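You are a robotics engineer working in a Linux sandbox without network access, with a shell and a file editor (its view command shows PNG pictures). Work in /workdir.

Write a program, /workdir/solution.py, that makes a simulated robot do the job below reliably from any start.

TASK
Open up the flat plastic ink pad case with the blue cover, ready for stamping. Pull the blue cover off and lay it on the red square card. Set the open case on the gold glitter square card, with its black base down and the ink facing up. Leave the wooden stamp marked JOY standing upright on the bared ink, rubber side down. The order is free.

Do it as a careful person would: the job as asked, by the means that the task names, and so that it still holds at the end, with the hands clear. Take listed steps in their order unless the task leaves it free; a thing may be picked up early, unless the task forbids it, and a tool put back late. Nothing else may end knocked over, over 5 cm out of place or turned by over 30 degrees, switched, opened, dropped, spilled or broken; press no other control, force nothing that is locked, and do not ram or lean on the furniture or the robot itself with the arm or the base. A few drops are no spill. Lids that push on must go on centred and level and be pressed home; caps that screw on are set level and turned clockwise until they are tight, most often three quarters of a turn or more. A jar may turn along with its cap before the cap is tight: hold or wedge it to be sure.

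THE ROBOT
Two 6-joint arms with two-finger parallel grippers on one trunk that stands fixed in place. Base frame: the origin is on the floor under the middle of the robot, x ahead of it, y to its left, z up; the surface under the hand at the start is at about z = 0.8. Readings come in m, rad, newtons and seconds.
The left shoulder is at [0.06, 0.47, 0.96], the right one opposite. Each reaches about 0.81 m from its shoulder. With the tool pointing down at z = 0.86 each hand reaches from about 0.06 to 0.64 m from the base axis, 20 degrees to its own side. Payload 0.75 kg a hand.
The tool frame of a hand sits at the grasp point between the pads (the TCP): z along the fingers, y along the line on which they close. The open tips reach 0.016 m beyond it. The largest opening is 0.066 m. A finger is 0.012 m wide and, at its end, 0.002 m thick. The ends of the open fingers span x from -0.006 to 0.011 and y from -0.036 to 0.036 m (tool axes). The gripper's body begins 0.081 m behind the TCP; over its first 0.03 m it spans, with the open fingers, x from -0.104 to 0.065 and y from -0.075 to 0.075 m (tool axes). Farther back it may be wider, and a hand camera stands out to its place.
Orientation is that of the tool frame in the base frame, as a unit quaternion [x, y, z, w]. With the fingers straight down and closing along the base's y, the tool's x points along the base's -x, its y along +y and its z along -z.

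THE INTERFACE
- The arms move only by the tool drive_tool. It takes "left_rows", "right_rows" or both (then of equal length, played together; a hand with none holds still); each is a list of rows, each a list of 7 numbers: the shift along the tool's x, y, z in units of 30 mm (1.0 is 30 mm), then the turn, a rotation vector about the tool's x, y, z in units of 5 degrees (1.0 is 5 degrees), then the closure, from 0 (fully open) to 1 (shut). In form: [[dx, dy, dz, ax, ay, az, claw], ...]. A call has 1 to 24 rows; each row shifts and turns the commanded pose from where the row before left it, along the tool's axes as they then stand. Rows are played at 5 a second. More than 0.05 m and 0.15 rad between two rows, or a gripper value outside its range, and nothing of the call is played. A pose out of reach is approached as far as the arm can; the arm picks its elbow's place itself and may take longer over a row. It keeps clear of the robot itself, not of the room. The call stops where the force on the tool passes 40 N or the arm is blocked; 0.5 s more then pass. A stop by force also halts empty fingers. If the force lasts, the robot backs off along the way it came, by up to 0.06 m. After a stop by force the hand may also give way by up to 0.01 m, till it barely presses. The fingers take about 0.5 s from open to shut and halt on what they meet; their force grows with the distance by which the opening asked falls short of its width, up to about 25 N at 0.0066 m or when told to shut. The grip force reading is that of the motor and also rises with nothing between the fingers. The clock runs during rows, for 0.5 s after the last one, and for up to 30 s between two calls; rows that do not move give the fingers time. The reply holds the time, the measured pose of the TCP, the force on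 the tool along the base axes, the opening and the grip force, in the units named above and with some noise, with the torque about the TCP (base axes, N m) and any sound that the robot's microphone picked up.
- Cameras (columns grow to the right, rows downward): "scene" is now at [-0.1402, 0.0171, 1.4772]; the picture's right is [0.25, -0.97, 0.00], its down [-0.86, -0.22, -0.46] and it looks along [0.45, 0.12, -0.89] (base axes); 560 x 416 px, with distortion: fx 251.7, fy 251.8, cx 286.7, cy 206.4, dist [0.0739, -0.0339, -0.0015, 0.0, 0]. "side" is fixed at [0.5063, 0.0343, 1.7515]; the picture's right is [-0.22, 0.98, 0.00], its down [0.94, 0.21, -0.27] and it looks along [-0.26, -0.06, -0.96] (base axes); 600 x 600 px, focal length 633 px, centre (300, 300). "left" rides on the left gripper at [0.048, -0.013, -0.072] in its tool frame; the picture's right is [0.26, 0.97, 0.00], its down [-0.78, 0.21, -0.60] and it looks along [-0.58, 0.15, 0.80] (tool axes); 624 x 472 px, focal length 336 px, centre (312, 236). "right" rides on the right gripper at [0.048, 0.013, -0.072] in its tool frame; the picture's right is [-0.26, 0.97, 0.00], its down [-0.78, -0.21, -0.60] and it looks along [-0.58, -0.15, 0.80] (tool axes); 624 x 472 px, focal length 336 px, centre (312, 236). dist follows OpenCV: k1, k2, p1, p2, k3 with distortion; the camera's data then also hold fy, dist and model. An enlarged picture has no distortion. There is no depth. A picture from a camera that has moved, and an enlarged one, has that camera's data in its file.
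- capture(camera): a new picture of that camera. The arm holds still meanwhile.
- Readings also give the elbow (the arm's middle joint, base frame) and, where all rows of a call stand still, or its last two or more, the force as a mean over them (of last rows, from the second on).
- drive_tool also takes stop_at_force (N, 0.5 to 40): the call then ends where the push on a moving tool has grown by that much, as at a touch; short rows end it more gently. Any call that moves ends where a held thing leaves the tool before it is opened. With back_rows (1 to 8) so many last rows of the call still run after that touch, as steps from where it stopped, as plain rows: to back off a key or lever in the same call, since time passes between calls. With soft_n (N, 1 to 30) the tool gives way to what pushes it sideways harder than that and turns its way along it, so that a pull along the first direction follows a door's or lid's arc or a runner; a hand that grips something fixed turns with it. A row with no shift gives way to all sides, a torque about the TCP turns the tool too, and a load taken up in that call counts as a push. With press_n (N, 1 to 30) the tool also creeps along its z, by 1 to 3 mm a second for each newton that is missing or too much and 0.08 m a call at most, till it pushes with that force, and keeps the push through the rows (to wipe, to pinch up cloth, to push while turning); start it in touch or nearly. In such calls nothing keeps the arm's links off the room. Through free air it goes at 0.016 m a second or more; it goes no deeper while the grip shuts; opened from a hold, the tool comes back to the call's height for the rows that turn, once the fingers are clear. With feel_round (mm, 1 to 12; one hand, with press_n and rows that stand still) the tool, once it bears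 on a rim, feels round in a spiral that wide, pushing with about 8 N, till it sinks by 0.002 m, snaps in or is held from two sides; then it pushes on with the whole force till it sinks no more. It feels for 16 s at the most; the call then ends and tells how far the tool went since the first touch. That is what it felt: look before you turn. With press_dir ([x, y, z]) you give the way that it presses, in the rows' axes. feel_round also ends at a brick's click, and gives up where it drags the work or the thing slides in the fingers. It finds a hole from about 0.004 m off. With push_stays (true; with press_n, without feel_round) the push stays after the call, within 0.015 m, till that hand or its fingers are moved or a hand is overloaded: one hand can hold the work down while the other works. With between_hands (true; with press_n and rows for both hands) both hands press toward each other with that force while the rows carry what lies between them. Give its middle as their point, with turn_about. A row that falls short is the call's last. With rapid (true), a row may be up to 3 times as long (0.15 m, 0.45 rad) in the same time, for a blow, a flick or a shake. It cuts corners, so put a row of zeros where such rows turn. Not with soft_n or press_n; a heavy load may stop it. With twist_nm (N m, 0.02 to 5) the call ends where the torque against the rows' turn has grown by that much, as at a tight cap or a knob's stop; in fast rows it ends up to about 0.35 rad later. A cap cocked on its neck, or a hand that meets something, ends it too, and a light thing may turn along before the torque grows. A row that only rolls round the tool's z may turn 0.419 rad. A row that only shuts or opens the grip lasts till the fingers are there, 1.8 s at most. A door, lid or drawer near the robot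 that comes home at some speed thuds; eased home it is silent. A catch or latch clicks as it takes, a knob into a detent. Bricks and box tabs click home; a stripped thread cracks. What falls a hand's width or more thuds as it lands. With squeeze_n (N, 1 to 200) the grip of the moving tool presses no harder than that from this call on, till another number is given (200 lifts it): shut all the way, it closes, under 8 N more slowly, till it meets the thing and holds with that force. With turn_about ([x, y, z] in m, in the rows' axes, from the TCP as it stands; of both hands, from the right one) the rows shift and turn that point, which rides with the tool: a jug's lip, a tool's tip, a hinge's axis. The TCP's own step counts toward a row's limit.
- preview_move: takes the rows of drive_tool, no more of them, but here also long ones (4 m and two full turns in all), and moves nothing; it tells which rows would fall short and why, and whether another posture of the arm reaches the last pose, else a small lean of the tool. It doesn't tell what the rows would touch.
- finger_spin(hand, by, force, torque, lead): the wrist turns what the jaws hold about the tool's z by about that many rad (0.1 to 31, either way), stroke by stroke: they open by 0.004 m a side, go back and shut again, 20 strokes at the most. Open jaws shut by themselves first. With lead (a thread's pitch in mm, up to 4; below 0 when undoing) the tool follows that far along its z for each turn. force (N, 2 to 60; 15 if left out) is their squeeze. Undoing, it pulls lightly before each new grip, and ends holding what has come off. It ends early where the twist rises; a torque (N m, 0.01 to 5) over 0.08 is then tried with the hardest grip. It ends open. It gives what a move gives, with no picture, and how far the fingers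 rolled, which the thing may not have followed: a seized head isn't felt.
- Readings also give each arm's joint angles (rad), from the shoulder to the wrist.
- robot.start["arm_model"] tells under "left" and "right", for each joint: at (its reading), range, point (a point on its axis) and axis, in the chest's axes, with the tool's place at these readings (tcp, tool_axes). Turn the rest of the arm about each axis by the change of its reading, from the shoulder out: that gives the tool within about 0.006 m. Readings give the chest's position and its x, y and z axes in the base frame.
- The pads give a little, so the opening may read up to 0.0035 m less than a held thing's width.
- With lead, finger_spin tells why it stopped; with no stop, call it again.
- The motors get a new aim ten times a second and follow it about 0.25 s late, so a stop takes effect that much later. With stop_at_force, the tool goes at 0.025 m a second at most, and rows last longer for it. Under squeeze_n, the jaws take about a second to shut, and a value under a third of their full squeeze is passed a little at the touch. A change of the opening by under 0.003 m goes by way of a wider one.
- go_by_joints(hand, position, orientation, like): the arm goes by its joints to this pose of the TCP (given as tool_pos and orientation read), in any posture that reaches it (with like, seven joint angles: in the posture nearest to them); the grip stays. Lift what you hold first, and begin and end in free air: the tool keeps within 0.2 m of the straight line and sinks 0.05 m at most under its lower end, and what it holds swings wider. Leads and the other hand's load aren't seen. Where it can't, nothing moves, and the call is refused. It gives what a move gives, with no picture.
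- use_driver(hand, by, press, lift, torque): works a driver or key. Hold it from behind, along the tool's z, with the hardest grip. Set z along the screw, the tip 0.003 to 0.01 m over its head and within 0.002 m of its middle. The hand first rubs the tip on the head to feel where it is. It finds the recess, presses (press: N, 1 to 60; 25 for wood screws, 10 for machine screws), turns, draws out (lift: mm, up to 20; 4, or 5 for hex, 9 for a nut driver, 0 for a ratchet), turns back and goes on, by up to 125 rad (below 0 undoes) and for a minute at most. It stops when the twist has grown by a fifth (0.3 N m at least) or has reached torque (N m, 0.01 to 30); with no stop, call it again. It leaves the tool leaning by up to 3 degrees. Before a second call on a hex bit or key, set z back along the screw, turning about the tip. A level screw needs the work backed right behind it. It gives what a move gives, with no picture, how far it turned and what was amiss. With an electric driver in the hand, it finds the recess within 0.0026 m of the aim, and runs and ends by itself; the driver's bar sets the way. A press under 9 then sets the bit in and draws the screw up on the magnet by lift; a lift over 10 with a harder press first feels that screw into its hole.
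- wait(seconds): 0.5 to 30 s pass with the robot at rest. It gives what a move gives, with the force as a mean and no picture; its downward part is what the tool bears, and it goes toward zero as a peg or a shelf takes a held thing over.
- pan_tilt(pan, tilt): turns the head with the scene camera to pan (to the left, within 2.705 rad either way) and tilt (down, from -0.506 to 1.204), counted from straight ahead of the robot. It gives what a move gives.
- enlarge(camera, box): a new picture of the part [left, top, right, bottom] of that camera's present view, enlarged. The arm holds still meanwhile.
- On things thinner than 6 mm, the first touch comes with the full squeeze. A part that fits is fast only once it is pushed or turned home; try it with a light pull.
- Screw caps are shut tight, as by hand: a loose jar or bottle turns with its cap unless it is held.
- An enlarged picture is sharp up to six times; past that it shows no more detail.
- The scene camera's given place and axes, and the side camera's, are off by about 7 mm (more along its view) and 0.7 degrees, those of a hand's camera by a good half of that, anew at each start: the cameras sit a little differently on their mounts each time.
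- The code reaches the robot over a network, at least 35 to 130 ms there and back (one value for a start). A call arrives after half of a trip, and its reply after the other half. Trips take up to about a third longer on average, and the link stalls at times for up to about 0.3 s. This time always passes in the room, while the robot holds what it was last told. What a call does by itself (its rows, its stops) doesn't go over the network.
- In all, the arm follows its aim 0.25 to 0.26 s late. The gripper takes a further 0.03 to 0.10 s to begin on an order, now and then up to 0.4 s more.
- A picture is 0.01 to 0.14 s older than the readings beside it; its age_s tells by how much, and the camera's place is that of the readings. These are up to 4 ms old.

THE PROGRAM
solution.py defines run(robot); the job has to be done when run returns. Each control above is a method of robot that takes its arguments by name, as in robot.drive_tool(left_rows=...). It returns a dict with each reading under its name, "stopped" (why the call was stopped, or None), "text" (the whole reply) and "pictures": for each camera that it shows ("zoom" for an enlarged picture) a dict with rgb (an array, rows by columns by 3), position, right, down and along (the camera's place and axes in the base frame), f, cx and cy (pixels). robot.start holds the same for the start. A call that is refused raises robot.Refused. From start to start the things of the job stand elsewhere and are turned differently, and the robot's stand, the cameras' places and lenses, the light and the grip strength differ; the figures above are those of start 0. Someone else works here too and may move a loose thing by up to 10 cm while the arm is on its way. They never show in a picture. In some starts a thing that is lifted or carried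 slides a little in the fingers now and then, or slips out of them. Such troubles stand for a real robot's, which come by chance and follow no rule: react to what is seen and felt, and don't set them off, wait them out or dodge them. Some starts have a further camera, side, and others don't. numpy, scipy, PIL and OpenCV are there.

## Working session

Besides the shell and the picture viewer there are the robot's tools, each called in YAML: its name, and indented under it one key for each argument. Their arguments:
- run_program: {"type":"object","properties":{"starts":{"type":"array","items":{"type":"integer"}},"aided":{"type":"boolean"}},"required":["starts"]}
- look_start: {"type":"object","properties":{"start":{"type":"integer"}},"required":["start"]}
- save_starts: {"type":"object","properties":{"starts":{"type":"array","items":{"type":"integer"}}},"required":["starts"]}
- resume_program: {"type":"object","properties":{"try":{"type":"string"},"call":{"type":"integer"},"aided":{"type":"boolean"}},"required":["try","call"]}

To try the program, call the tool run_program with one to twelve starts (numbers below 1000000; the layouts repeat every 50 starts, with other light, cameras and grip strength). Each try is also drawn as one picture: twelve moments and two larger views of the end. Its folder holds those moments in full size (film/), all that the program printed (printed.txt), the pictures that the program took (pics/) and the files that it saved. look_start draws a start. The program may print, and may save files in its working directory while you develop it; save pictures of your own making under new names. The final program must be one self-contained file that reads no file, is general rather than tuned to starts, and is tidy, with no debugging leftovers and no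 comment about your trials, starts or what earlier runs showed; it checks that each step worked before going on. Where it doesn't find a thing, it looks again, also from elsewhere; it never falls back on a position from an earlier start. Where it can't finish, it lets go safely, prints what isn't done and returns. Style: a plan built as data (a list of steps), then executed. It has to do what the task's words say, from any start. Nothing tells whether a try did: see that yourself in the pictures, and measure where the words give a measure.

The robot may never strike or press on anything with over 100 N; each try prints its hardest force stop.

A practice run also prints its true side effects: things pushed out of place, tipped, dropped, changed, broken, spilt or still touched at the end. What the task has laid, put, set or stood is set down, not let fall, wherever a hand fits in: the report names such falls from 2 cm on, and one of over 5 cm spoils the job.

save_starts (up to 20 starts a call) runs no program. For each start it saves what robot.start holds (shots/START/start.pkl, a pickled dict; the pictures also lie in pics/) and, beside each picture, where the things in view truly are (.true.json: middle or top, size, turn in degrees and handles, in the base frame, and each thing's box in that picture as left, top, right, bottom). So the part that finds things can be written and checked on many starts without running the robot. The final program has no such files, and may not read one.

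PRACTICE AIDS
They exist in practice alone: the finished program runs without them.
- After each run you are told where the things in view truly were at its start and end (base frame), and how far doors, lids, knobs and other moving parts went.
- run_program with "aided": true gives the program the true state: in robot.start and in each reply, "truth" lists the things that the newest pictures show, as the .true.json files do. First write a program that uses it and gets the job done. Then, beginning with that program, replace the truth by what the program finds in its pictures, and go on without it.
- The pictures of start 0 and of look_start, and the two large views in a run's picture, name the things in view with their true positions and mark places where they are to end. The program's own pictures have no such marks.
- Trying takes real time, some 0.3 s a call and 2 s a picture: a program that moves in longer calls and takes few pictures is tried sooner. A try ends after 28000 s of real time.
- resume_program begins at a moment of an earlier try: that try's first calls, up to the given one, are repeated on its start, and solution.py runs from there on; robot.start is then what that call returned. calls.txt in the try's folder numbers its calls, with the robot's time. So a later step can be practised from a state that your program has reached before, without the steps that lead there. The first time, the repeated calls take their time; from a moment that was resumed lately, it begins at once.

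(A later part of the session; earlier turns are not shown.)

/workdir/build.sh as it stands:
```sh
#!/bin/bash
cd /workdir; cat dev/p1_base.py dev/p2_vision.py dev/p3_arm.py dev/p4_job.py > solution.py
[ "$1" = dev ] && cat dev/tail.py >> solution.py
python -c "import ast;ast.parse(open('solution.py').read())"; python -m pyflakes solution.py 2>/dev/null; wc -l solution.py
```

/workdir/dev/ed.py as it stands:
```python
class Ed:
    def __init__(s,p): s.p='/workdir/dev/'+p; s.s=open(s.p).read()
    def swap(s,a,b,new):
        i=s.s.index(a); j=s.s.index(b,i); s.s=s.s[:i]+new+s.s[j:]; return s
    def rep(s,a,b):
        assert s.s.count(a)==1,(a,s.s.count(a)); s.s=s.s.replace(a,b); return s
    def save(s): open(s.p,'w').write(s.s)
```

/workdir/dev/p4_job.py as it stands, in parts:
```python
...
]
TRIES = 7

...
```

```bash
cd /workdir && for r in 029_start100 031_start110 031_start112 031_start117 031_start168 031_start156 031_start119; do echo == $r; grep -E "^ *[0-9]+ " runs/$r/trace.txt | grep -E "SEE|Trouble" | grep -B2 "has been moved" | grep SEE | sed -E 's/tilt \[[^]]*\] \|//' | cut -c1-130; done; echo; grep -E "^ *[0-9]+ " runs/031_start168/trace.txt | awk '/Trouble/{c++} c<1' | tail -8 | cut -c1-125;  grep -m1 "HEAD closed" <(awk '/Trouble/{c++} c==1' runs/031_start168/trace.txt)
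```

```text
== 029_start100
106 SEE r open case [361.5  44.7 798.1] yaw 90.3  off [ 1.7  0.2 -1.9] | true [362, 44, 807] y-90 t0
108 SEE r open case [416.7  63.3 796.2] yaw 94.5  off [56.7 19.1 -1.9] | true [416, 62, 807] y-86 t0
== 031_start110
102 SEE r open case [357.7  18.7 796.7] yaw 89.2  off [ 0.1 -0.2 -3.3] | true [357, 20, 807] y-90 t0
104 SEE r open case [420.1  21.8 795.9] yaw 89.7  off [61.8  3.6 -0.7] | true [420, 23, 807] y-90 t0
== 031_start112
 96 SEE r open case [354.1  63.1 801.2] yaw 90.5  off [-0.5  0.6  1.2] | true [354, 61, 807] y-89 t0
 98 SEE r open case [312.  140.5 799.7] yaw 89.6  off [-40.6  78.1  -1.4] | true [314, 142, 807] y-90 t0
== 031_start117
 98 SEE r open case [426.4  69.6 808.6] yaw 89.5  off [0.6 0.4 8.6] | true [419, 74, 807] y-90 t0
101 SEE r open case [370.4 111.7 809.4] yaw 85.6  off [-55.5  42.2   0.9] | true [360, 115, 807] y-93 t0
== 031_start168
140 SEE r open case [380.7  75.6 793.5] yaw 86.3  off [ 3.9  2.9 -6.5] | true [380, 78, 807] y-93 t0
142 SEE r open case [402.1 134.  793.2] yaw 86.9  off [23.6 58.7 -0.2] | true [403, 140, 807] y-93 t0
== 031_start156
135 SEE r JOY stamp [ 283.6 -209.3  801.8] yaw 106.6  off [-23.   11.5   1.8] | true [277, -209, 813] y106 t0
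138 SEE r JOY stamp [ 248.7 -188.3  800. ] yaw 102.2  off [-39.5  20.4  -0.7] | true [244, -193, 813] y105 t0
== 031_start119
130 SEE r JOY stamp [ 294.9 -127.8  792.6] yaw -167.0  off [ 4.4 -8.4 -7.4] | true [297, -127, 813] y-167 t0
134 SEE r JOY stamp [ 282.9 -187.5  791. ] yaw -158.4  off [-13.6 -61.7  -1.4] | true [283, -187, 813] y-159 t0

 35   l  1 rows -> [423.4  92.9 819.6] op 65.9 F [ 2.4 -2.1  4.3] | other z 811.6 op 51.8 
 36 SEE l closed case [420.5  70.7 795.3] yaw -91.0 tilt [0.2 0.7] | off [0.3 0.7 0.4] | true [423, 72, 807] y-90 t0
 37   l  3 rows -> [422.6  92.4 819.4] op 51.2 F [ 5.7 -2.4  7.4] | other z 811.3 op 51.8 
 38   l  1 rows -> [422.4  92.9 820.2] op 51.2 F [ -4.8   1.7 -11.2] | other z 811.7 op 51.9 
 39   l  1 rows -> [422.   93.3 820.5] op 51.2 F [ -1.7   0.  -13.7] | other z 811.8 op 51.9 
 40   l  1 rows -> [421.4  94.2 820.5] op 51.2 F [  2.5  -2.  -16.5] | other z 812.2 op 51.9 
 41   l  1 rows -> [420.3  94.9 821.1] op 51.2 F [  7.9  -6.  -19.9] | other z 812.4 op 51.9 
 42   l  1 rows -> [422.1  91.6 839. ] op 9.0 F [ 0.8 -1.8  0.8] | other z 811.7 op 51.9 t: 52.6
 57 HEAD closed case [401.3  71.3 800. ] yaw 88.6 tilt [ 0. -0.] | true [423, 76, 807] y-91 t0
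```

```bash
cd /workdir/dev && python - <<'E'
from ed import Ed
Ed('p4_job.py').rep("TRIES = 7","TRIES = 10").save()
E
cd ..; ./build.sh; awk 'length>120' solution.py; grep -n -i -E "truth|pickle|open\(|debug|trial|start [0-9]|TODO" solution.py; tail -45 solution.py; cp solution.py dev/final_candidate_1.py
```

```text
1115 solution.py
1032:    def is_open(self):
1036:        return self.is_open() or CASE in self.seen and self.strain_of_opening(self.where(CASE)) < 1.6
# ---------------------------------------------------------------- the plan

@dataclass(frozen=True)
class Step:
    name: str
    do: Callable
    done: Callable


def stacking(name, thing, target, within):
    return Step(name, lambda bench: bench.stack(thing, target), lambda bench: bench.rests_on(thing, target, within))


PLAN = [
    Step("bring the closed case within reach of both hands",
         lambda bench: bench.bring_to_middle(CASE), Bench.case_in_reach),
    Step("pull the blue cover off", Bench.uncover, Bench.is_open),
    stacking("lay the cover on the red card", COVER, RED, within=0.012),
    stacking("set the open case on the gold card", PAD, GOLD, within=0.012),
    Step("stand the stamp up if it has fallen over",
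         Bench.stand_up, lambda bench: not bench.seen.keys() & {ON_SIDE, ON_BACK}),
    stacking("stand the JOY stamp on the ink", STAMP, PAD, within=0.008),
]
TRIES = 10


def run(robot):
    bench = Bench(robot)
    for arm in bench.arms:
        bench.calibrate(arm)
    bench.survey()
    tries = dict.fromkeys(PLAN, 0)
    while step := next((step for step in PLAN if tries[step] < TRIES and not step.done(bench)), None):
        tries[step] += 1
        print(f"Step: {step.name}")
        try:
            step.do(bench)
        except Trouble as trouble:
            print(f"Trouble: {trouble}")
            bench.let_go()
        if not any(arm.load for arm in bench.arms):
            bench.survey()
    bench.let_go()
    missing = [step.name for step in PLAN if not step.done(bench)]
    print("Not done: " + "; ".join(missing) if missing else "All done.")
```

run_program:
  starts: [20,21,22,23,24,25,26,27,28,29]

```text
start 20: the program ran to its end; ended at 198 s after 164 calls; force stops 0; side effects: none; picture: runs/032_start20/film.png
truly, at the start (base frame, m): blue ink pad middle [0.42, 0.12, 0.807], turned -90.0 degrees; red square card middle [0.301, 0.291, 0.8], turned 21.0 degrees; gold glitter card middle [0.403, -0.054, 0.8], turned -80.0 degrees; joy stamp middle [0.3, -0.162, 0.813], turned -26.0 degrees; blue ink pad lid middle [0.42, 0.12, 0.812], turned -90.0 degrees; teal sparkle pen middle [0.477, -0.265, 0.806], turned 92.0 degrees; silver sparkle pen middle [0.514, -0.268, 0.806], turned 95.0 degrees; teal pen cap middle [0.479, -0.32, 0.806], turned 92.0 degrees; gold sparkle pen middle [0.551, -0.272, 0.806], turned 98.0 degrees; silver pen cap middle [0.519, -0.324, 0.806], turned 95.0 degrees; small acrylic block middle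 [0.562, 0.092, 0.809], turned -75.0 degrees; wax picker middle [0.585, -0.247, 0.804], turned -3.0 degrees; gold pen cap middle [0.558, -0.327, 0.806], turned 98.0 degrees; medium silver snowflake middle [0.577, 0.102, 0.804], turned -88.0 degrees; medium snowflake die middle [0.495, -0.425, 0.8], turned -90.0 degrees; fine-tip glue bottle middle [0.614, 0.072, 0.816], turned -5.0 degrees
truly, at the end (base frame, m): blue ink pad middle [0.404, -0.052, 0.807], turned -80.0 degrees; red square card middle [0.302, 0.288, 0.8], turned 21.0 degrees; gold glitter card middle [0.403, -0.054, 0.8], turned -80.0 degrees; joy stamp middle [0.402, -0.051, 0.827], turned -81.0 degrees; teal pen cap middle [0.479, -0.32, 0.806], turned 92.0 degrees; blue ink pad lid middle [0.299, 0.289, 0.806], turned -159.0 degrees; teal sparkle pen middle [0.477, -0.265, 0.806], turned 92.0 degrees; large acrylic block middle [0.505, 0.375, 0.806], turned -82.0 degrees; silver pen cap middle [0.519, -0.324, 0.806], turned 95.0 degrees; silver sparkle pen middle [0.514, -0.268, 0.806], turned 95.0 degrees; medium snowflake die middle [0.495, -0.425, 0.8], turned -90.0 degrees; gold pen cap middle [0.558, -0.327, 0.806], turned 98.0 degrees; gold sparkle pen middle [0.551, -0.272, 0.806], turned 98.0 degrees; white background card middle [0.52, 0.5, 0.8], turned -94.0 degrees; wax picker middle [0.585, -0.247, 0.804], turned -3.0 degrees; die press crank middle [0.597, -0.545, 0.926], turned to 0.0 degrees (shut 0.0, open 1440.0)
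truly, parts that move: die press crank turns from 0 (shut) to 1440 (open) degrees: 0 at the start, 0 to 0 on the way, 0 at the end
Step: bring the closed case within reach of both hands
Step: pull the blue cover off
Step: lay the cover on the red card
Step: set the open case on the gold card
Step: stand the JOY stamp on the ink
All done.

start 21: the program ran to its end; ended at 195 s after 161 calls; force stops 0; side effects: none; picture: runs/032_start21/film.png
truly, at the start (base frame, m): blue ink pad middle [0.42, 0.12, 0.807], turned -90.0 degrees; red square card middle [0.337, 0.324, 0.8], turned -19.0 degrees; gold glitter card middle [0.345, -0.022, 0.8], turned -9.0 degrees; joy stamp middle [0.279, -0.11, 0.813], turned 96.0 degrees; blue ink pad lid middle [0.42, 0.12, 0.812], turned -90.0 degrees; teal sparkle pen middle [0.477, -0.265, 0.806], turned 92.0 degrees; silver sparkle pen middle [0.514, -0.268, 0.806], turned 95.0 degrees; teal pen cap middle [0.479, -0.32, 0.806], turned 92.0 degrees; gold sparkle pen middle [0.551, -0.272, 0.806], turned 98.0 degrees; silver pen cap middle [0.519, -0.324, 0.806], turned 95.0 degrees; small acrylic block middle [0.562, 0.092, 0.809], turned -75.0 degrees; medium silver snowflake middle [0.577, 0.102, 0.804], turned -88.0 degrees; large acrylic block middle [0.505, 0.375, 0.806], turned -82.0 degrees; wax picker middle [0.585, -0.247, 0.804], turned -3.0 degrees; gold pen cap middle [0.558, -0.327, 0.806], turned 98.0 degrees; glue nozzle middle [0.617, 0.112, 0.816], turned -5.0 degrees
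truly, at the end (base frame, m): blue ink pad middle [0.347, -0.018, 0.807], turned -98.0 degrees; red square card middle [0.337, 0.324, 0.8], turned -19.0 degrees; gold glitter card middle [0.345, -0.022, 0.8], turned -9.0 degrees; joy stamp middle [0.349, -0.019, 0.827], turned 82.0 degrees; blue ink pad lid middle [0.335, 0.323, 0.806], turned -109.0 degrees; teal pen cap middle [0.479, -0.32, 0.806], turned 92.0 degrees; teal sparkle pen middle [0.477, -0.265, 0.806], turned 92.0 degrees; silver pen cap middle [0.519, -0.324, 0.806], turned 95.0 degrees; large acrylic block middle [0.505, 0.375, 0.806], turned -82.0 degrees; silver sparkle pen middle [0.514, -0.268, 0.806], turned 95.0 degrees; medium snowflake die middle [0.495, -0.425, 0.8], turned -90.0 degrees; gold pen cap middle [0.558, -0.327, 0.806], turned 98.0 degrees; gold sparkle pen middle [0.551, -0.272, 0.806], turned 98.0 degrees; wax picker middle [0.585, -0.247, 0.804], turned -3.0 degrees; die press crank middle [0.597, -0.545, 0.926], turned to 0.0 degrees (shut 0.0, open 1440.0); white background card middle [0.52, 0.5, 0.8], turned -94.0 degrees
truly, parts that move: die press crank turns from 0 (shut) to 1440 (open) degrees: 0 at the start, 0 to 0 on the way, 0 at the end
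Step: bring the closed case within reach of both hands
Step: pull the blue cover off
Step: lay the cover on the red card
Step: set the open case on the gold card
Step: stand the JOY stamp on the ink
All done.

start 22: the program ran to its end; ended at 195 s after 164 calls; force stops 0; side effects: none; picture: runs/032_start22/film.png
truly, at the start (base frame, m): blue ink pad middle [0.42, 0.12, 0.807], turned -90.0 degrees; red square card middle [0.3, 0.263, 0.8], turned 85.0 degrees; gold glitter card middle [0.291, -0.05, 0.8], turned 157.0 degrees; joy stamp middle [0.397, -0.055, 0.813], turned 110.0 degrees; teal sparkle pen middle [0.477, -0.265, 0.806], turned 92.0 degrees; blue ink pad lid middle [0.42, 0.12, 0.812], turned -90.0 degrees; silver sparkle pen middle [0.514, -0.268, 0.806], turned 95.0 degrees; teal pen cap middle [0.479, -0.32, 0.806], turned 92.0 degrees; gold sparkle pen middle [0.551, -0.272, 0.806], turned 98.0 degrees; wax picker middle [0.585, -0.247, 0.804], turned -3.0 degrees; silver pen cap middle [0.519, -0.324, 0.806], turned 95.0 degrees; small acrylic block middle [0.562, 0.092, 0.809], turned -75.0 degrees; gold pen cap middle [0.558, -0.327, 0.806], turned 98.0 degrees; medium silver snowflake middle [0.577, 0.102, 0.804], turned -88.0 degrees; fine-tip glue bottle middle [0.614, 0.072, 0.816], turned -5.0 degrees; large silver snowflake middle [0.634, 0.066, 0.804], turned -33.0 degrees
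truly, at the end (base frame, m): blue ink pad middle [0.294, -0.054, 0.807], turned -114.0 degrees; red square card middle [0.3, 0.263, 0.8], turned 85.0 degrees; gold glitter card middle [0.291, -0.05, 0.8], turned 157.0 degrees; joy stamp middle [0.296, -0.056, 0.827], turned 66.0 degrees; blue ink pad lid middle [0.305, 0.26, 0.806], turned -94.0 degrees; teal pen cap middle [0.479, -0.32, 0.806], turned 92.0 degrees; large acrylic block middle [0.505, 0.375, 0.806], turned -82.0 degrees; teal sparkle pen middle [0.477, -0.265, 0.806], turned 92.0 degrees; silver pen cap middle [0.519, -0.324, 0.806], turned 95.0 degrees; silver sparkle pen middle [0.514, -0.268, 0.806], turned 95.0 degrees; medium snowflake die middle [0.495, -0.425, 0.8], turned -90.0 degrees; gold pen cap middle [0.558, -0.327, 0.806], turned 98.0 degrees; gold sparkle pen middle [0.551, -0.272, 0.806], turned 98.0 degrees; white background card middle [0.52, 0.5, 0.8], turned -94.0 degrees; die press crank middle [0.597, -0.545, 0.926], turned to 0.0 degrees (shut 0.0, open 1440.0); cream note card middle [0.605, 0.375, 0.8], turned -87.0 degrees
truly, parts that move: die press crank turns from 0 (shut) to 1440 (open) degrees: 0 at the start, 0 to 0 on the way, 0 at the end
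Step: bring the closed case within reach of both hands
Step: pull the blue cover off
Step: lay the cover on the red card
Step: set the open case on the gold card
Step: stand the JOY stamp on the ink
All done.

start 23: the program ran to its end; ended at 222 s after 189 calls; force stops 0; side effects: none; picture: runs/032_start23/film.png
truly, at the start (base frame, m): blue ink pad middle [0.42, 0.07, 0.807], turned -90.0 degrees; red square card middle [0.395, 0.225, 0.8], turned -122.0 degrees; gold glitter card middle [0.275, -0.065, 0.8], turned 51.0 degrees; joy stamp middle [0.406, -0.104, 0.813], turned 158.0 degrees; blue ink pad lid middle [0.42, 0.07, 0.812], turned -90.0 degrees; large acrylic block middle [0.505, 0.325, 0.806], turned -82.0 degrees; small acrylic block middle [0.562, 0.042, 0.809], turned -75.0 degrees; medium silver snowflake middle [0.577, 0.053, 0.804], turned -88.0 degrees; small silver snowflake middle [0.619, 0.083, 0.804], turned -67.0 degrees; glue nozzle middle [0.617, 0.062, 0.816], turned -5.0 degrees; white card panel middle [0.618, 0.045, 0.804], turned -129.0 degrees; fine-tip glue bottle middle [0.614, 0.022, 0.816], turned -5.0 degrees; teal sparkle pen middle [0.477, -0.314, 0.806], turned 92.0 degrees; grid paper pad middle [0.624, 0.039, 0.802], turned -90.0 degrees; cream note card middle [0.605, 0.325, 0.8], turned -87.0 degrees; large silver snowflake middle [0.634, 0.016, 0.804], turned -33.0 degrees
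truly, at the end (base frame, m): blue ink pad middle [0.279, -0.065, 0.807], turned -40.0 degrees; red square card middle [0.395, 0.225, 0.8], turned -122.0 degrees; gold glitter card middle [0.274, -0.066, 0.8], turned 51.0 degrees; joy stamp middle [0.278, -0.068, 0.827], turned 140.0 degrees; teal sparkle pen middle [0.477, -0.314, 0.806], turned 92.0 degrees; teal pen cap middle [0.479, -0.37, 0.806], turned 92.0 degrees; blue ink pad lid middle [0.395, 0.223, 0.806], turned -121.0 degrees; large acrylic block middle [0.505, 0.325, 0.806], turned -82.0 degrees; silver sparkle pen middle [0.514, -0.318, 0.806], turned 95.0 degrees; silver pen cap middle [0.519, -0.374, 0.806], turned 95.0 degrees; gold sparkle pen middle [0.551, -0.322, 0.806], turned 98.0 degrees; gold pen cap middle [0.558, -0.377, 0.806], turned 98.0 degrees; medium snowflake die middle [0.495, -0.475, 0.8], turned -90.0 degrees; white background card middle [0.52, 0.45, 0.8], turned -94.0 degrees; wax picker middle [0.585, -0.297, 0.804], turned -3.0 degrees; red stopper pin middle [0.548, -0.195, 0.802], turned -165.0 degrees
Step: bring the closed case within reach of both hands
Step: pull the blue cover off
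Step: lay the cover on the red card
Step: set the open case on the gold card
Step: stand the JOY stamp on the ink
All done.

start 24: the program ran to its end; ended at 202 s after 181 calls; force stops 0; side effects: none; picture: runs/032_start24/film.png
truly, at the start (base frame, m): blue ink pad middle [0.47, 0.02, 0.807], turned -90.0 degrees; red square card middle [0.39, 0.205, 0.8], turned -61.0 degrees; gold glitter card middle [0.388, -0.102, 0.8], turned -26.0 degrees; joy stamp middle [0.446, -0.295, 0.813], turned 88.0 degrees; blue ink pad lid middle [0.47, 0.02, 0.812], turned -90.0 degrees; teal sparkle pen middle [0.527, -0.365, 0.806], turned 92.0 degrees; teal pen cap middle [0.529, -0.42, 0.806], turned 92.0 degrees; small acrylic block middle [0.612, -0.008, 0.809], turned -75.0 degrees; silver sparkle pen middle [0.564, -0.368, 0.806], turned 95.0 degrees; silver pen cap middle [0.569, -0.424, 0.806], turned 95.0 degrees; medium silver snowflake middle [0.627, 0.002, 0.804], turned -88.0 degrees; gold sparkle pen middle [0.601, -0.372, 0.806], turned 98.0 degrees; gold pen cap middle [0.608, -0.427, 0.806], turned 98.0 degrees; glue nozzle middle [0.667, 0.012, 0.816], turned -5.0 degrees; fine-tip glue bottle middle [0.664, -0.028, 0.816], turned -5.0 degrees; medium snowflake die middle [0.545, -0.525, 0.8], turned -90.0 degrees
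truly, at the end (base frame, m): blue ink pad middle [0.388, -0.1, 0.807], turned -116.0 degrees; red square card middle [0.393, 0.205, 0.8], turned -61.0 degrees; gold glitter card middle [0.388, -0.102, 0.8], turned -26.0 degrees; joy stamp middle [0.391, -0.099, 0.827], turned 65.0 degrees; blue ink pad lid middle [0.392, 0.203, 0.806], turned -61.0 degrees; teal sparkle pen middle [0.527, -0.365, 0.806], turned 92.0 degrees; large acrylic block middle [0.555, 0.275, 0.806], turned -82.0 degrees; teal pen cap middle [0.529, -0.42, 0.806], turned 92.0 degrees; silver sparkle pen middle [0.564, -0.368, 0.806], turned 95.0 degrees; white background card middle [0.57, 0.4, 0.8], turned -94.0 degrees; silver pen cap middle [0.569, -0.424, 0.806], turned 95.0 degrees; gold sparkle pen middle [0.601, -0.372, 0.806], turned 98.0 degrees; red stopper pin middle [0.598, -0.245, 0.802], turned -165.0 degrees; gold pen cap middle [0.608, -0.427, 0.806], turned 98.0 degrees; wax picker middle [0.635, -0.347, 0.804], turned -3.0 degrees; medium snowflake die middle [0.545, -0.525, 0.8], turned -90.0 degrees
Step: bring the closed case within reach of both hands
Step: pull the blue cover off
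Step: lay the cover on the red card
Step: set the open case on the gold card
Step: stand the JOY stamp on the ink
All done.

start 25: the program ran to its end; ended at 245 s after 208 calls; force stops 1, the hardest at 40 N; side effects: none; picture: runs/032_start25/film.png
truly, at the start (base frame, m): blue ink pad middle [0.47, 0.07, 0.807], turned -90.0 degrees; red square card middle [0.368, 0.288, 0.8], turned -87.0 degrees; gold glitter card middle [0.356, -0.048, 0.8], turned 120.0 degrees; joy stamp middle [0.338, -0.16, 0.813], turned -46.0 degrees; teal sparkle pen middle [0.527, -0.315, 0.806], turned 92.0 degrees; blue ink pad lid middle [0.47, 0.07, 0.812], turned -90.0 degrees; silver sparkle pen middle [0.564, -0.318, 0.806], turned 95.0 degrees; teal pen cap middle [0.529, -0.37, 0.806], turned 92.0 degrees; gold sparkle pen middle [0.601, -0.322, 0.806], turned 98.0 degrees; silver pen cap middle [0.569, -0.374, 0.806], turned 95.0 degrees; wax picker middle [0.635, -0.297, 0.804], turned -3.0 degrees; gold pen cap middle [0.608, -0.377, 0.806], turned 98.0 degrees; medium snowflake die middle [0.545, -0.475, 0.8], turned -90.0 degrees; small acrylic block middle [0.612, 0.042, 0.809], turned -75.0 degrees; medium silver snowflake middle [0.627, 0.052, 0.804], turned -88.0 degrees; fine-tip glue bottle middle [0.664, 0.022, 0.816], turned -5.0 degrees
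truly, at the end (base frame, m): blue ink pad middle [0.357, -0.049, 0.807], turned -60.0 degrees; red square card middle [0.374, 0.284, 0.8], turned -87.0 degrees; gold glitter card middle [0.356, -0.048, 0.8], turned 120.0 degrees; joy stamp middle [0.358, -0.05, 0.827], turned -59.0 degrees; blue ink pad lid middle [0.371, 0.281, 0.806], turned -87.0 degrees; teal sparkle pen middle [0.527, -0.315, 0.806], turned 92.0 degrees; teal pen cap middle [0.529, -0.37, 0.806], turned 92.0 degrees; large acrylic block middle [0.555, 0.325, 0.806], turned -82.0 degrees; silver sparkle pen middle [0.564, -0.318, 0.806], turned 95.0 degrees; silver pen cap middle [0.569, -0.374, 0.806], turned 95.0 degrees; gold sparkle pen middle [0.601, -0.322, 0.806], turned 98.0 degrees; medium snowflake die middle [0.545, -0.475, 0.8], turned -90.0 degrees; white background card middle [0.57, 0.45, 0.8], turned -94.0 degrees; gold pen cap middle [0.608, -0.377, 0.806], turned 98.0 degrees; wax picker middle [0.635, -0.297, 0.804], turned -3.0 degrees; cream note card middle [0.655, 0.325, 0.8], turned -87.0 degrees
Step: bring the closed case within reach of both hands
Step: pull the blue cover off
Step: lay the cover on the red card
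Trouble: stopped in row 1 (left hand): the force on the tool passed its limit at 40 N (the readings are from after the stop); the commanded pose is now the measured one
Step: lay the cover on the red card
Step: set the open case on the gold card
Step: stand the JOY stamp on the ink
All done.

start 26: the program ran to its end; ended at 157 s after 136 calls; force stops 0; side effects: none; picture: runs/032_start26/film.png
truly, at the start (base frame, m): blue ink pad middle [0.42, 0.02, 0.807], turned -90.0 degrees; red square card middle [0.289, 0.144, 0.8], turned -139.0 degrees; gold glitter card middle [0.374, -0.116, 0.8], turned 130.0 degrees; joy stamp middle [0.361, -0.302, 0.813], turned -27.0 degrees; blue ink pad lid middle [0.42, 0.02, 0.812], turned -90.0 degrees; teal sparkle pen middle [0.477, -0.365, 0.806], turned 92.0 degrees; silver sparkle pen middle [0.514, -0.368, 0.806], turned 95.0 degrees; small acrylic block middle [0.562, -0.008, 0.809], turned -75.0 degrees; teal pen cap middle [0.479, -0.42, 0.806], turned 92.0 degrees; gold sparkle pen middle [0.551, -0.372, 0.806], turned 98.0 degrees; medium silver snowflake middle [0.577, 0.002, 0.804], turned -88.0 degrees; silver pen cap middle [0.519, -0.424, 0.806], turned 95.0 degrees; wax picker middle [0.585, -0.347, 0.804], turned -3.0 degrees; gold pen cap middle [0.558, -0.427, 0.806], turned 98.0 degrees; fine-tip glue bottle middle [0.614, -0.028, 0.816], turned -5.0 degrees; glue nozzle middle [0.617, 0.012, 0.816], turned -5.0 degrees
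truly, at the end (base frame, m): blue ink pad middle [0.375, -0.111, 0.807], turned -51.0 degrees; red square card middle [0.289, 0.144, 0.8], turned -139.0 degrees; gold glitter card middle [0.374, -0.116, 0.8], turned 130.0 degrees; joy stamp middle [0.377, -0.111, 0.827], turned -52.0 degrees; teal sparkle pen middle [0.477, -0.365, 0.806], turned 92.0 degrees; silver sparkle pen middle [0.514, -0.368, 0.806], turned 95.0 degrees; teal pen cap middle [0.479, -0.42, 0.806], turned 92.0 degrees; large acrylic block middle [0.505, 0.275, 0.806], turned -82.0 degrees; white background card middle [0.52, 0.4, 0.8], turned -94.0 degrees; silver pen cap middle [0.519, -0.424, 0.806], turned 95.0 degrees; gold sparkle pen middle [0.551, -0.372, 0.806], turned 98.0 degrees; red stopper pin middle [0.548, -0.245, 0.802], turned -165.0 degrees; gold pen cap middle [0.558, -0.427, 0.806], turned 98.0 degrees; wax picker middle [0.585, -0.347, 0.804], turned -3.0 degrees; blue ink pad lid middle [0.289, 0.145, 0.806], turned -139.0 degrees; medium snowflake die middle [0.495, -0.525, 0.8], turned -90.0 degrees
Step: pull the blue cover off
Step: lay the cover on the red card
Step: set the open case on the gold card
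Step: stand the JOY stamp on the ink
All done.

start 27: the program ran to its end; ended at 220 s after 168 calls; force stops 0; side effects: none; picture: runs/032_start27/film.png
truly, at the start (base frame, m): blue ink pad middle [0.42, 0.02, 0.807], turned -90.0 degrees; red square card middle [0.362, 0.213, 0.8], turned 158.0 degrees; gold glitter card middle [0.305, -0.205, 0.8], turned -139.0 degrees; joy stamp middle [0.347, -0.109, 0.813], turned 125.0 degrees; blue ink pad lid middle [0.42, 0.02, 0.812], turned -90.0 degrees; teal sparkle pen middle [0.477, -0.365, 0.806], turned 92.0 degrees; silver sparkle pen middle [0.514, -0.368, 0.806], turned 95.0 degrees; teal pen cap middle [0.479, -0.42, 0.806], turned 92.0 degrees; gold sparkle pen middle [0.551, -0.372, 0.806], turned 98.0 degrees; silver pen cap middle [0.519, -0.424, 0.806], turned 95.0 degrees; wax picker middle [0.585, -0.347, 0.804], turned -3.0 degrees; gold pen cap middle [0.558, -0.427, 0.806], turned 98.0 degrees; small acrylic block middle [0.562, -0.008, 0.809], turned -75.0 degrees; medium snowflake die middle [0.495, -0.525, 0.8], turned -90.0 degrees; medium silver snowflake middle [0.577, 0.002, 0.804], turned -88.0 degrees; large acrylic block middle [0.505, 0.275, 0.806], turned -82.0 degrees
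truly, at the end (base frame, m): blue ink pad middle [0.307, -0.201, 0.807], turned -49.0 degrees; red square card middle [0.363, 0.212, 0.8], turned 158.0 degrees; gold glitter card middle [0.305, -0.204, 0.8], turned -139.0 degrees; joy stamp middle [0.307, -0.199, 0.827], turned 131.0 degrees; teal sparkle pen middle [0.477, -0.365, 0.806], turned 92.0 degrees; silver sparkle pen middle [0.514, -0.368, 0.806], turned 95.0 degrees; teal pen cap middle [0.479, -0.42, 0.806], turned 92.0 degrees; blue ink pad lid middle [0.362, 0.213, 0.806], turned -112.0 degrees; large acrylic block middle [0.505, 0.275, 0.806], turned -82.0 degrees; silver pen cap middle [0.519, -0.424, 0.806], turned 95.0 degrees; gold sparkle pen middle [0.551, -0.372, 0.806], turned 98.0 degrees; white background card middle [0.52, 0.4, 0.8], turned -94.0 degrees; red stopper pin middle [0.548, -0.245, 0.802], turned -165.0 degrees; gold pen cap middle [0.558, -0.427, 0.806], turned 98.0 degrees; wax picker middle [0.585, -0.347, 0.804], turned -3.0 degrees; medium snowflake die middle [0.495, -0.525, 0.8], turned -90.0 degrees
Step: pull the blue cover off
Step: lay the cover on the red card
Step: set the open case on the gold card
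Trouble: the open case has been moved
Step: set the open case on the gold card
Trouble: stopped in row 4 (right hand): the held thing left the tool; the commanded pose is now the measured one; the open case has left the right hand
Step: set the open case on the gold card
Trouble: stopped in row 3 (right hand): the held thing left the tool; the commanded pose is now the measured one; the open case has left the right hand
Step: stand the JOY stamp on the ink
All done.

start 28: the program ran to its end; ended at 230 s after 195 calls; force stops 0; side effects: none; picture: runs/032_start28/film.png
truly, at the start (base frame, m): blue ink pad middle [0.47, 0.07, 0.807], turned -90.0 degrees; red square card middle [0.378, 0.203, 0.8], turned 15.0 degrees; gold glitter card middle [0.42, -0.108, 0.8], turned 49.0 degrees; joy stamp middle [0.353, -0.208, 0.813], turned 5.0 degrees; blue ink pad lid middle [0.47, 0.07, 0.812], turned -90.0 degrees; small acrylic block middle [0.612, 0.042, 0.809], turned -75.0 degrees; teal sparkle pen middle [0.527, -0.315, 0.806], turned 92.0 degrees; medium silver snowflake middle [0.627, 0.052, 0.804], turned -88.0 degrees; teal pen cap middle [0.529, -0.37, 0.806], turned 92.0 degrees; silver sparkle pen middle [0.564, -0.318, 0.806], turned 95.0 degrees; large acrylic block middle [0.555, 0.325, 0.806], turned -82.0 degrees; glue nozzle middle [0.667, 0.062, 0.816], turned -5.0 degrees; fine-tip glue bottle middle [0.664, 0.022, 0.816], turned -5.0 degrees; small silver snowflake middle [0.669, 0.083, 0.804], turned -67.0 degrees; silver pen cap middle [0.569, -0.374, 0.806], turned 95.0 degrees; white card panel middle [0.668, 0.045, 0.804], turned -129.0 degrees
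truly, at the end (base frame, m): blue ink pad middle [0.421, -0.105, 0.807], turned -42.0 degrees; red square card middle [0.378, 0.203, 0.8], turned 15.0 degrees; gold glitter card middle [0.419, -0.108, 0.8], turned 49.0 degrees; joy stamp middle [0.42, -0.103, 0.827], turned -43.0 degrees; teal sparkle pen middle [0.527, -0.315, 0.806], turned 92.0 degrees; teal pen cap middle [0.529, -0.37, 0.806], turned 92.0 degrees; blue ink pad lid middle [0.385, 0.208, 0.806], turned -75.0 degrees; silver sparkle pen middle [0.564, -0.318, 0.806], turned 95.0 degrees; large acrylic block middle [0.555, 0.325, 0.806], turned -82.0 degrees; silver pen cap middle [0.569, -0.374, 0.806], turned 95.0 degrees; gold sparkle pen middle [0.601, -0.322, 0.806], turned 98.0 degrees; medium snowflake die middle [0.545, -0.475, 0.8], turned -90.0 degrees; gold pen cap middle [0.608, -0.377, 0.806], turned 98.0 degrees; white background card middle [0.57, 0.45, 0.8], turned -94.0 degrees; wax picker middle [0.635, -0.297, 0.804], turned -3.0 degrees; cream note card middle [0.655, 0.325, 0.8], turned -87.0 degrees
Step: bring the closed case within reach of both hands
Step: pull the blue cover off
Step: lay the cover on the red card
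Step: set the open case on the gold card
Step: stand the JOY stamp on the ink
Trouble: stopped in row 5 (right hand): the held thing left the tool; the commanded pose is now the measured one; the JOY stamp has left the right hand
Step: stand the JOY stamp on the ink
All done.

start 29: the program ran to its end; ended at 212 s after 170 calls; force stops 0; side effects: none; picture: runs/032_start29/film.png
truly, at the start (base frame, m): blue ink pad middle [0.42, 0.12, 0.807], turned -90.0 degrees; red square card middle [0.392, 0.379, 0.8], turned 8.0 degrees; gold glitter card middle [0.343, -0.084, 0.8], turned 3.0 degrees; joy stamp middle [0.308, -0.192, 0.813], turned 95.0 degrees; blue ink pad lid middle [0.42, 0.12, 0.812], turned -90.0 degrees; teal sparkle pen middle [0.477, -0.265, 0.806], turned 92.0 degrees; teal pen cap middle [0.479, -0.32, 0.806], turned 92.0 degrees; silver sparkle pen middle [0.514, -0.268, 0.806], turned 95.0 degrees; silver pen cap middle [0.519, -0.324, 0.806], turned 95.0 degrees; gold sparkle pen middle [0.551, -0.272, 0.806], turned 98.0 degrees; gold pen cap middle [0.558, -0.327, 0.806], turned 98.0 degrees; wax picker middle [0.585, -0.247, 0.804], turned -3.0 degrees; medium snowflake die middle [0.495, -0.425, 0.8], turned -90.0 degrees; small acrylic block middle [0.562, 0.092, 0.809], turned -75.0 degrees; medium silver snowflake middle [0.577, 0.102, 0.804], turned -88.0 degrees; fine-tip glue bottle middle [0.614, 0.072, 0.816], turned -5.0 degrees
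truly, at the end (base frame, m): blue ink pad middle [0.348, -0.084, 0.807], turned -85.0 degrees; red square card middle [0.392, 0.379, 0.8], turned 8.0 degrees; gold glitter card middle [0.343, -0.084, 0.8], turned 3.0 degrees; joy stamp middle [0.351, -0.086, 0.827], turned 94.0 degrees; blue ink pad lid middle [0.393, 0.379, 0.806], turned -81.0 degrees; teal pen cap middle [0.479, -0.32, 0.806], turned 92.0 degrees; teal sparkle pen middle [0.477, -0.265, 0.806], turned 92.0 degrees; large acrylic block middle [0.505, 0.375, 0.806], turned -82.0 degrees; silver pen cap middle [0.519, -0.324, 0.806], turned 95.0 degrees; silver sparkle pen middle [0.514, -0.268, 0.806], turned 95.0 degrees; medium snowflake die middle [0.495, -0.425, 0.8], turned -90.0 degrees; gold pen cap middle [0.558, -0.327, 0.806], turned 98.0 degrees; gold sparkle pen middle [0.551, -0.272, 0.806], turned 98.0 degrees; wax picker middle [0.585, -0.247, 0.804], turned -3.0 degrees; die press crank middle [0.597, -0.545, 0.926], turned to 0.0 degrees (shut 0.0, open 1440.0); white background card middle [0.52, 0.5, 0.8], turned -94.0 degrees
truly, parts that move: die press crank turns from 0 (shut) to 1440 (open) degrees: 0 at the start, 0 to 0 on the way, 0 at the end
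Step: bring the closed case within reach of both hands
Step: pull the blue cover off
Step: lay the cover on the red card
Step: set the open case on the gold card
Trouble: the open case has been moved
Step: set the open case on the gold card
Trouble: the open case has left the right hand
Step: stand the JOY stamp on the ink
All done.
```

```bash
cd /workdir; ls runs | tail -12; ls runs/032_start25; cat runs/032_start25/printed.txt; wc -l solution.py; cmp solution.py dev/final_candidate_1.py && echo same
```

```text
031_start156
031_start168
032_start20
032_start21
032_start22
032_start23
032_start24
032_start25
032_start26
032_start27
032_start28
032_start29
calls.txt
film
film.png
pics
printed.txt
solution.py
Step: bring the closed case within reach of both hands
Step: pull the blue cover off
Step: lay the cover on the red card
Trouble: stopped in row 1 (left hand): the force on the tool passed its limit at 40 N (the readings are from after the stop); the commanded pose is now the measured one
Step: lay the cover on the red card
Step: set the open case on the gold card
Step: stand the JOY stamp on the ink
All done.
1115 solution.py
same
```

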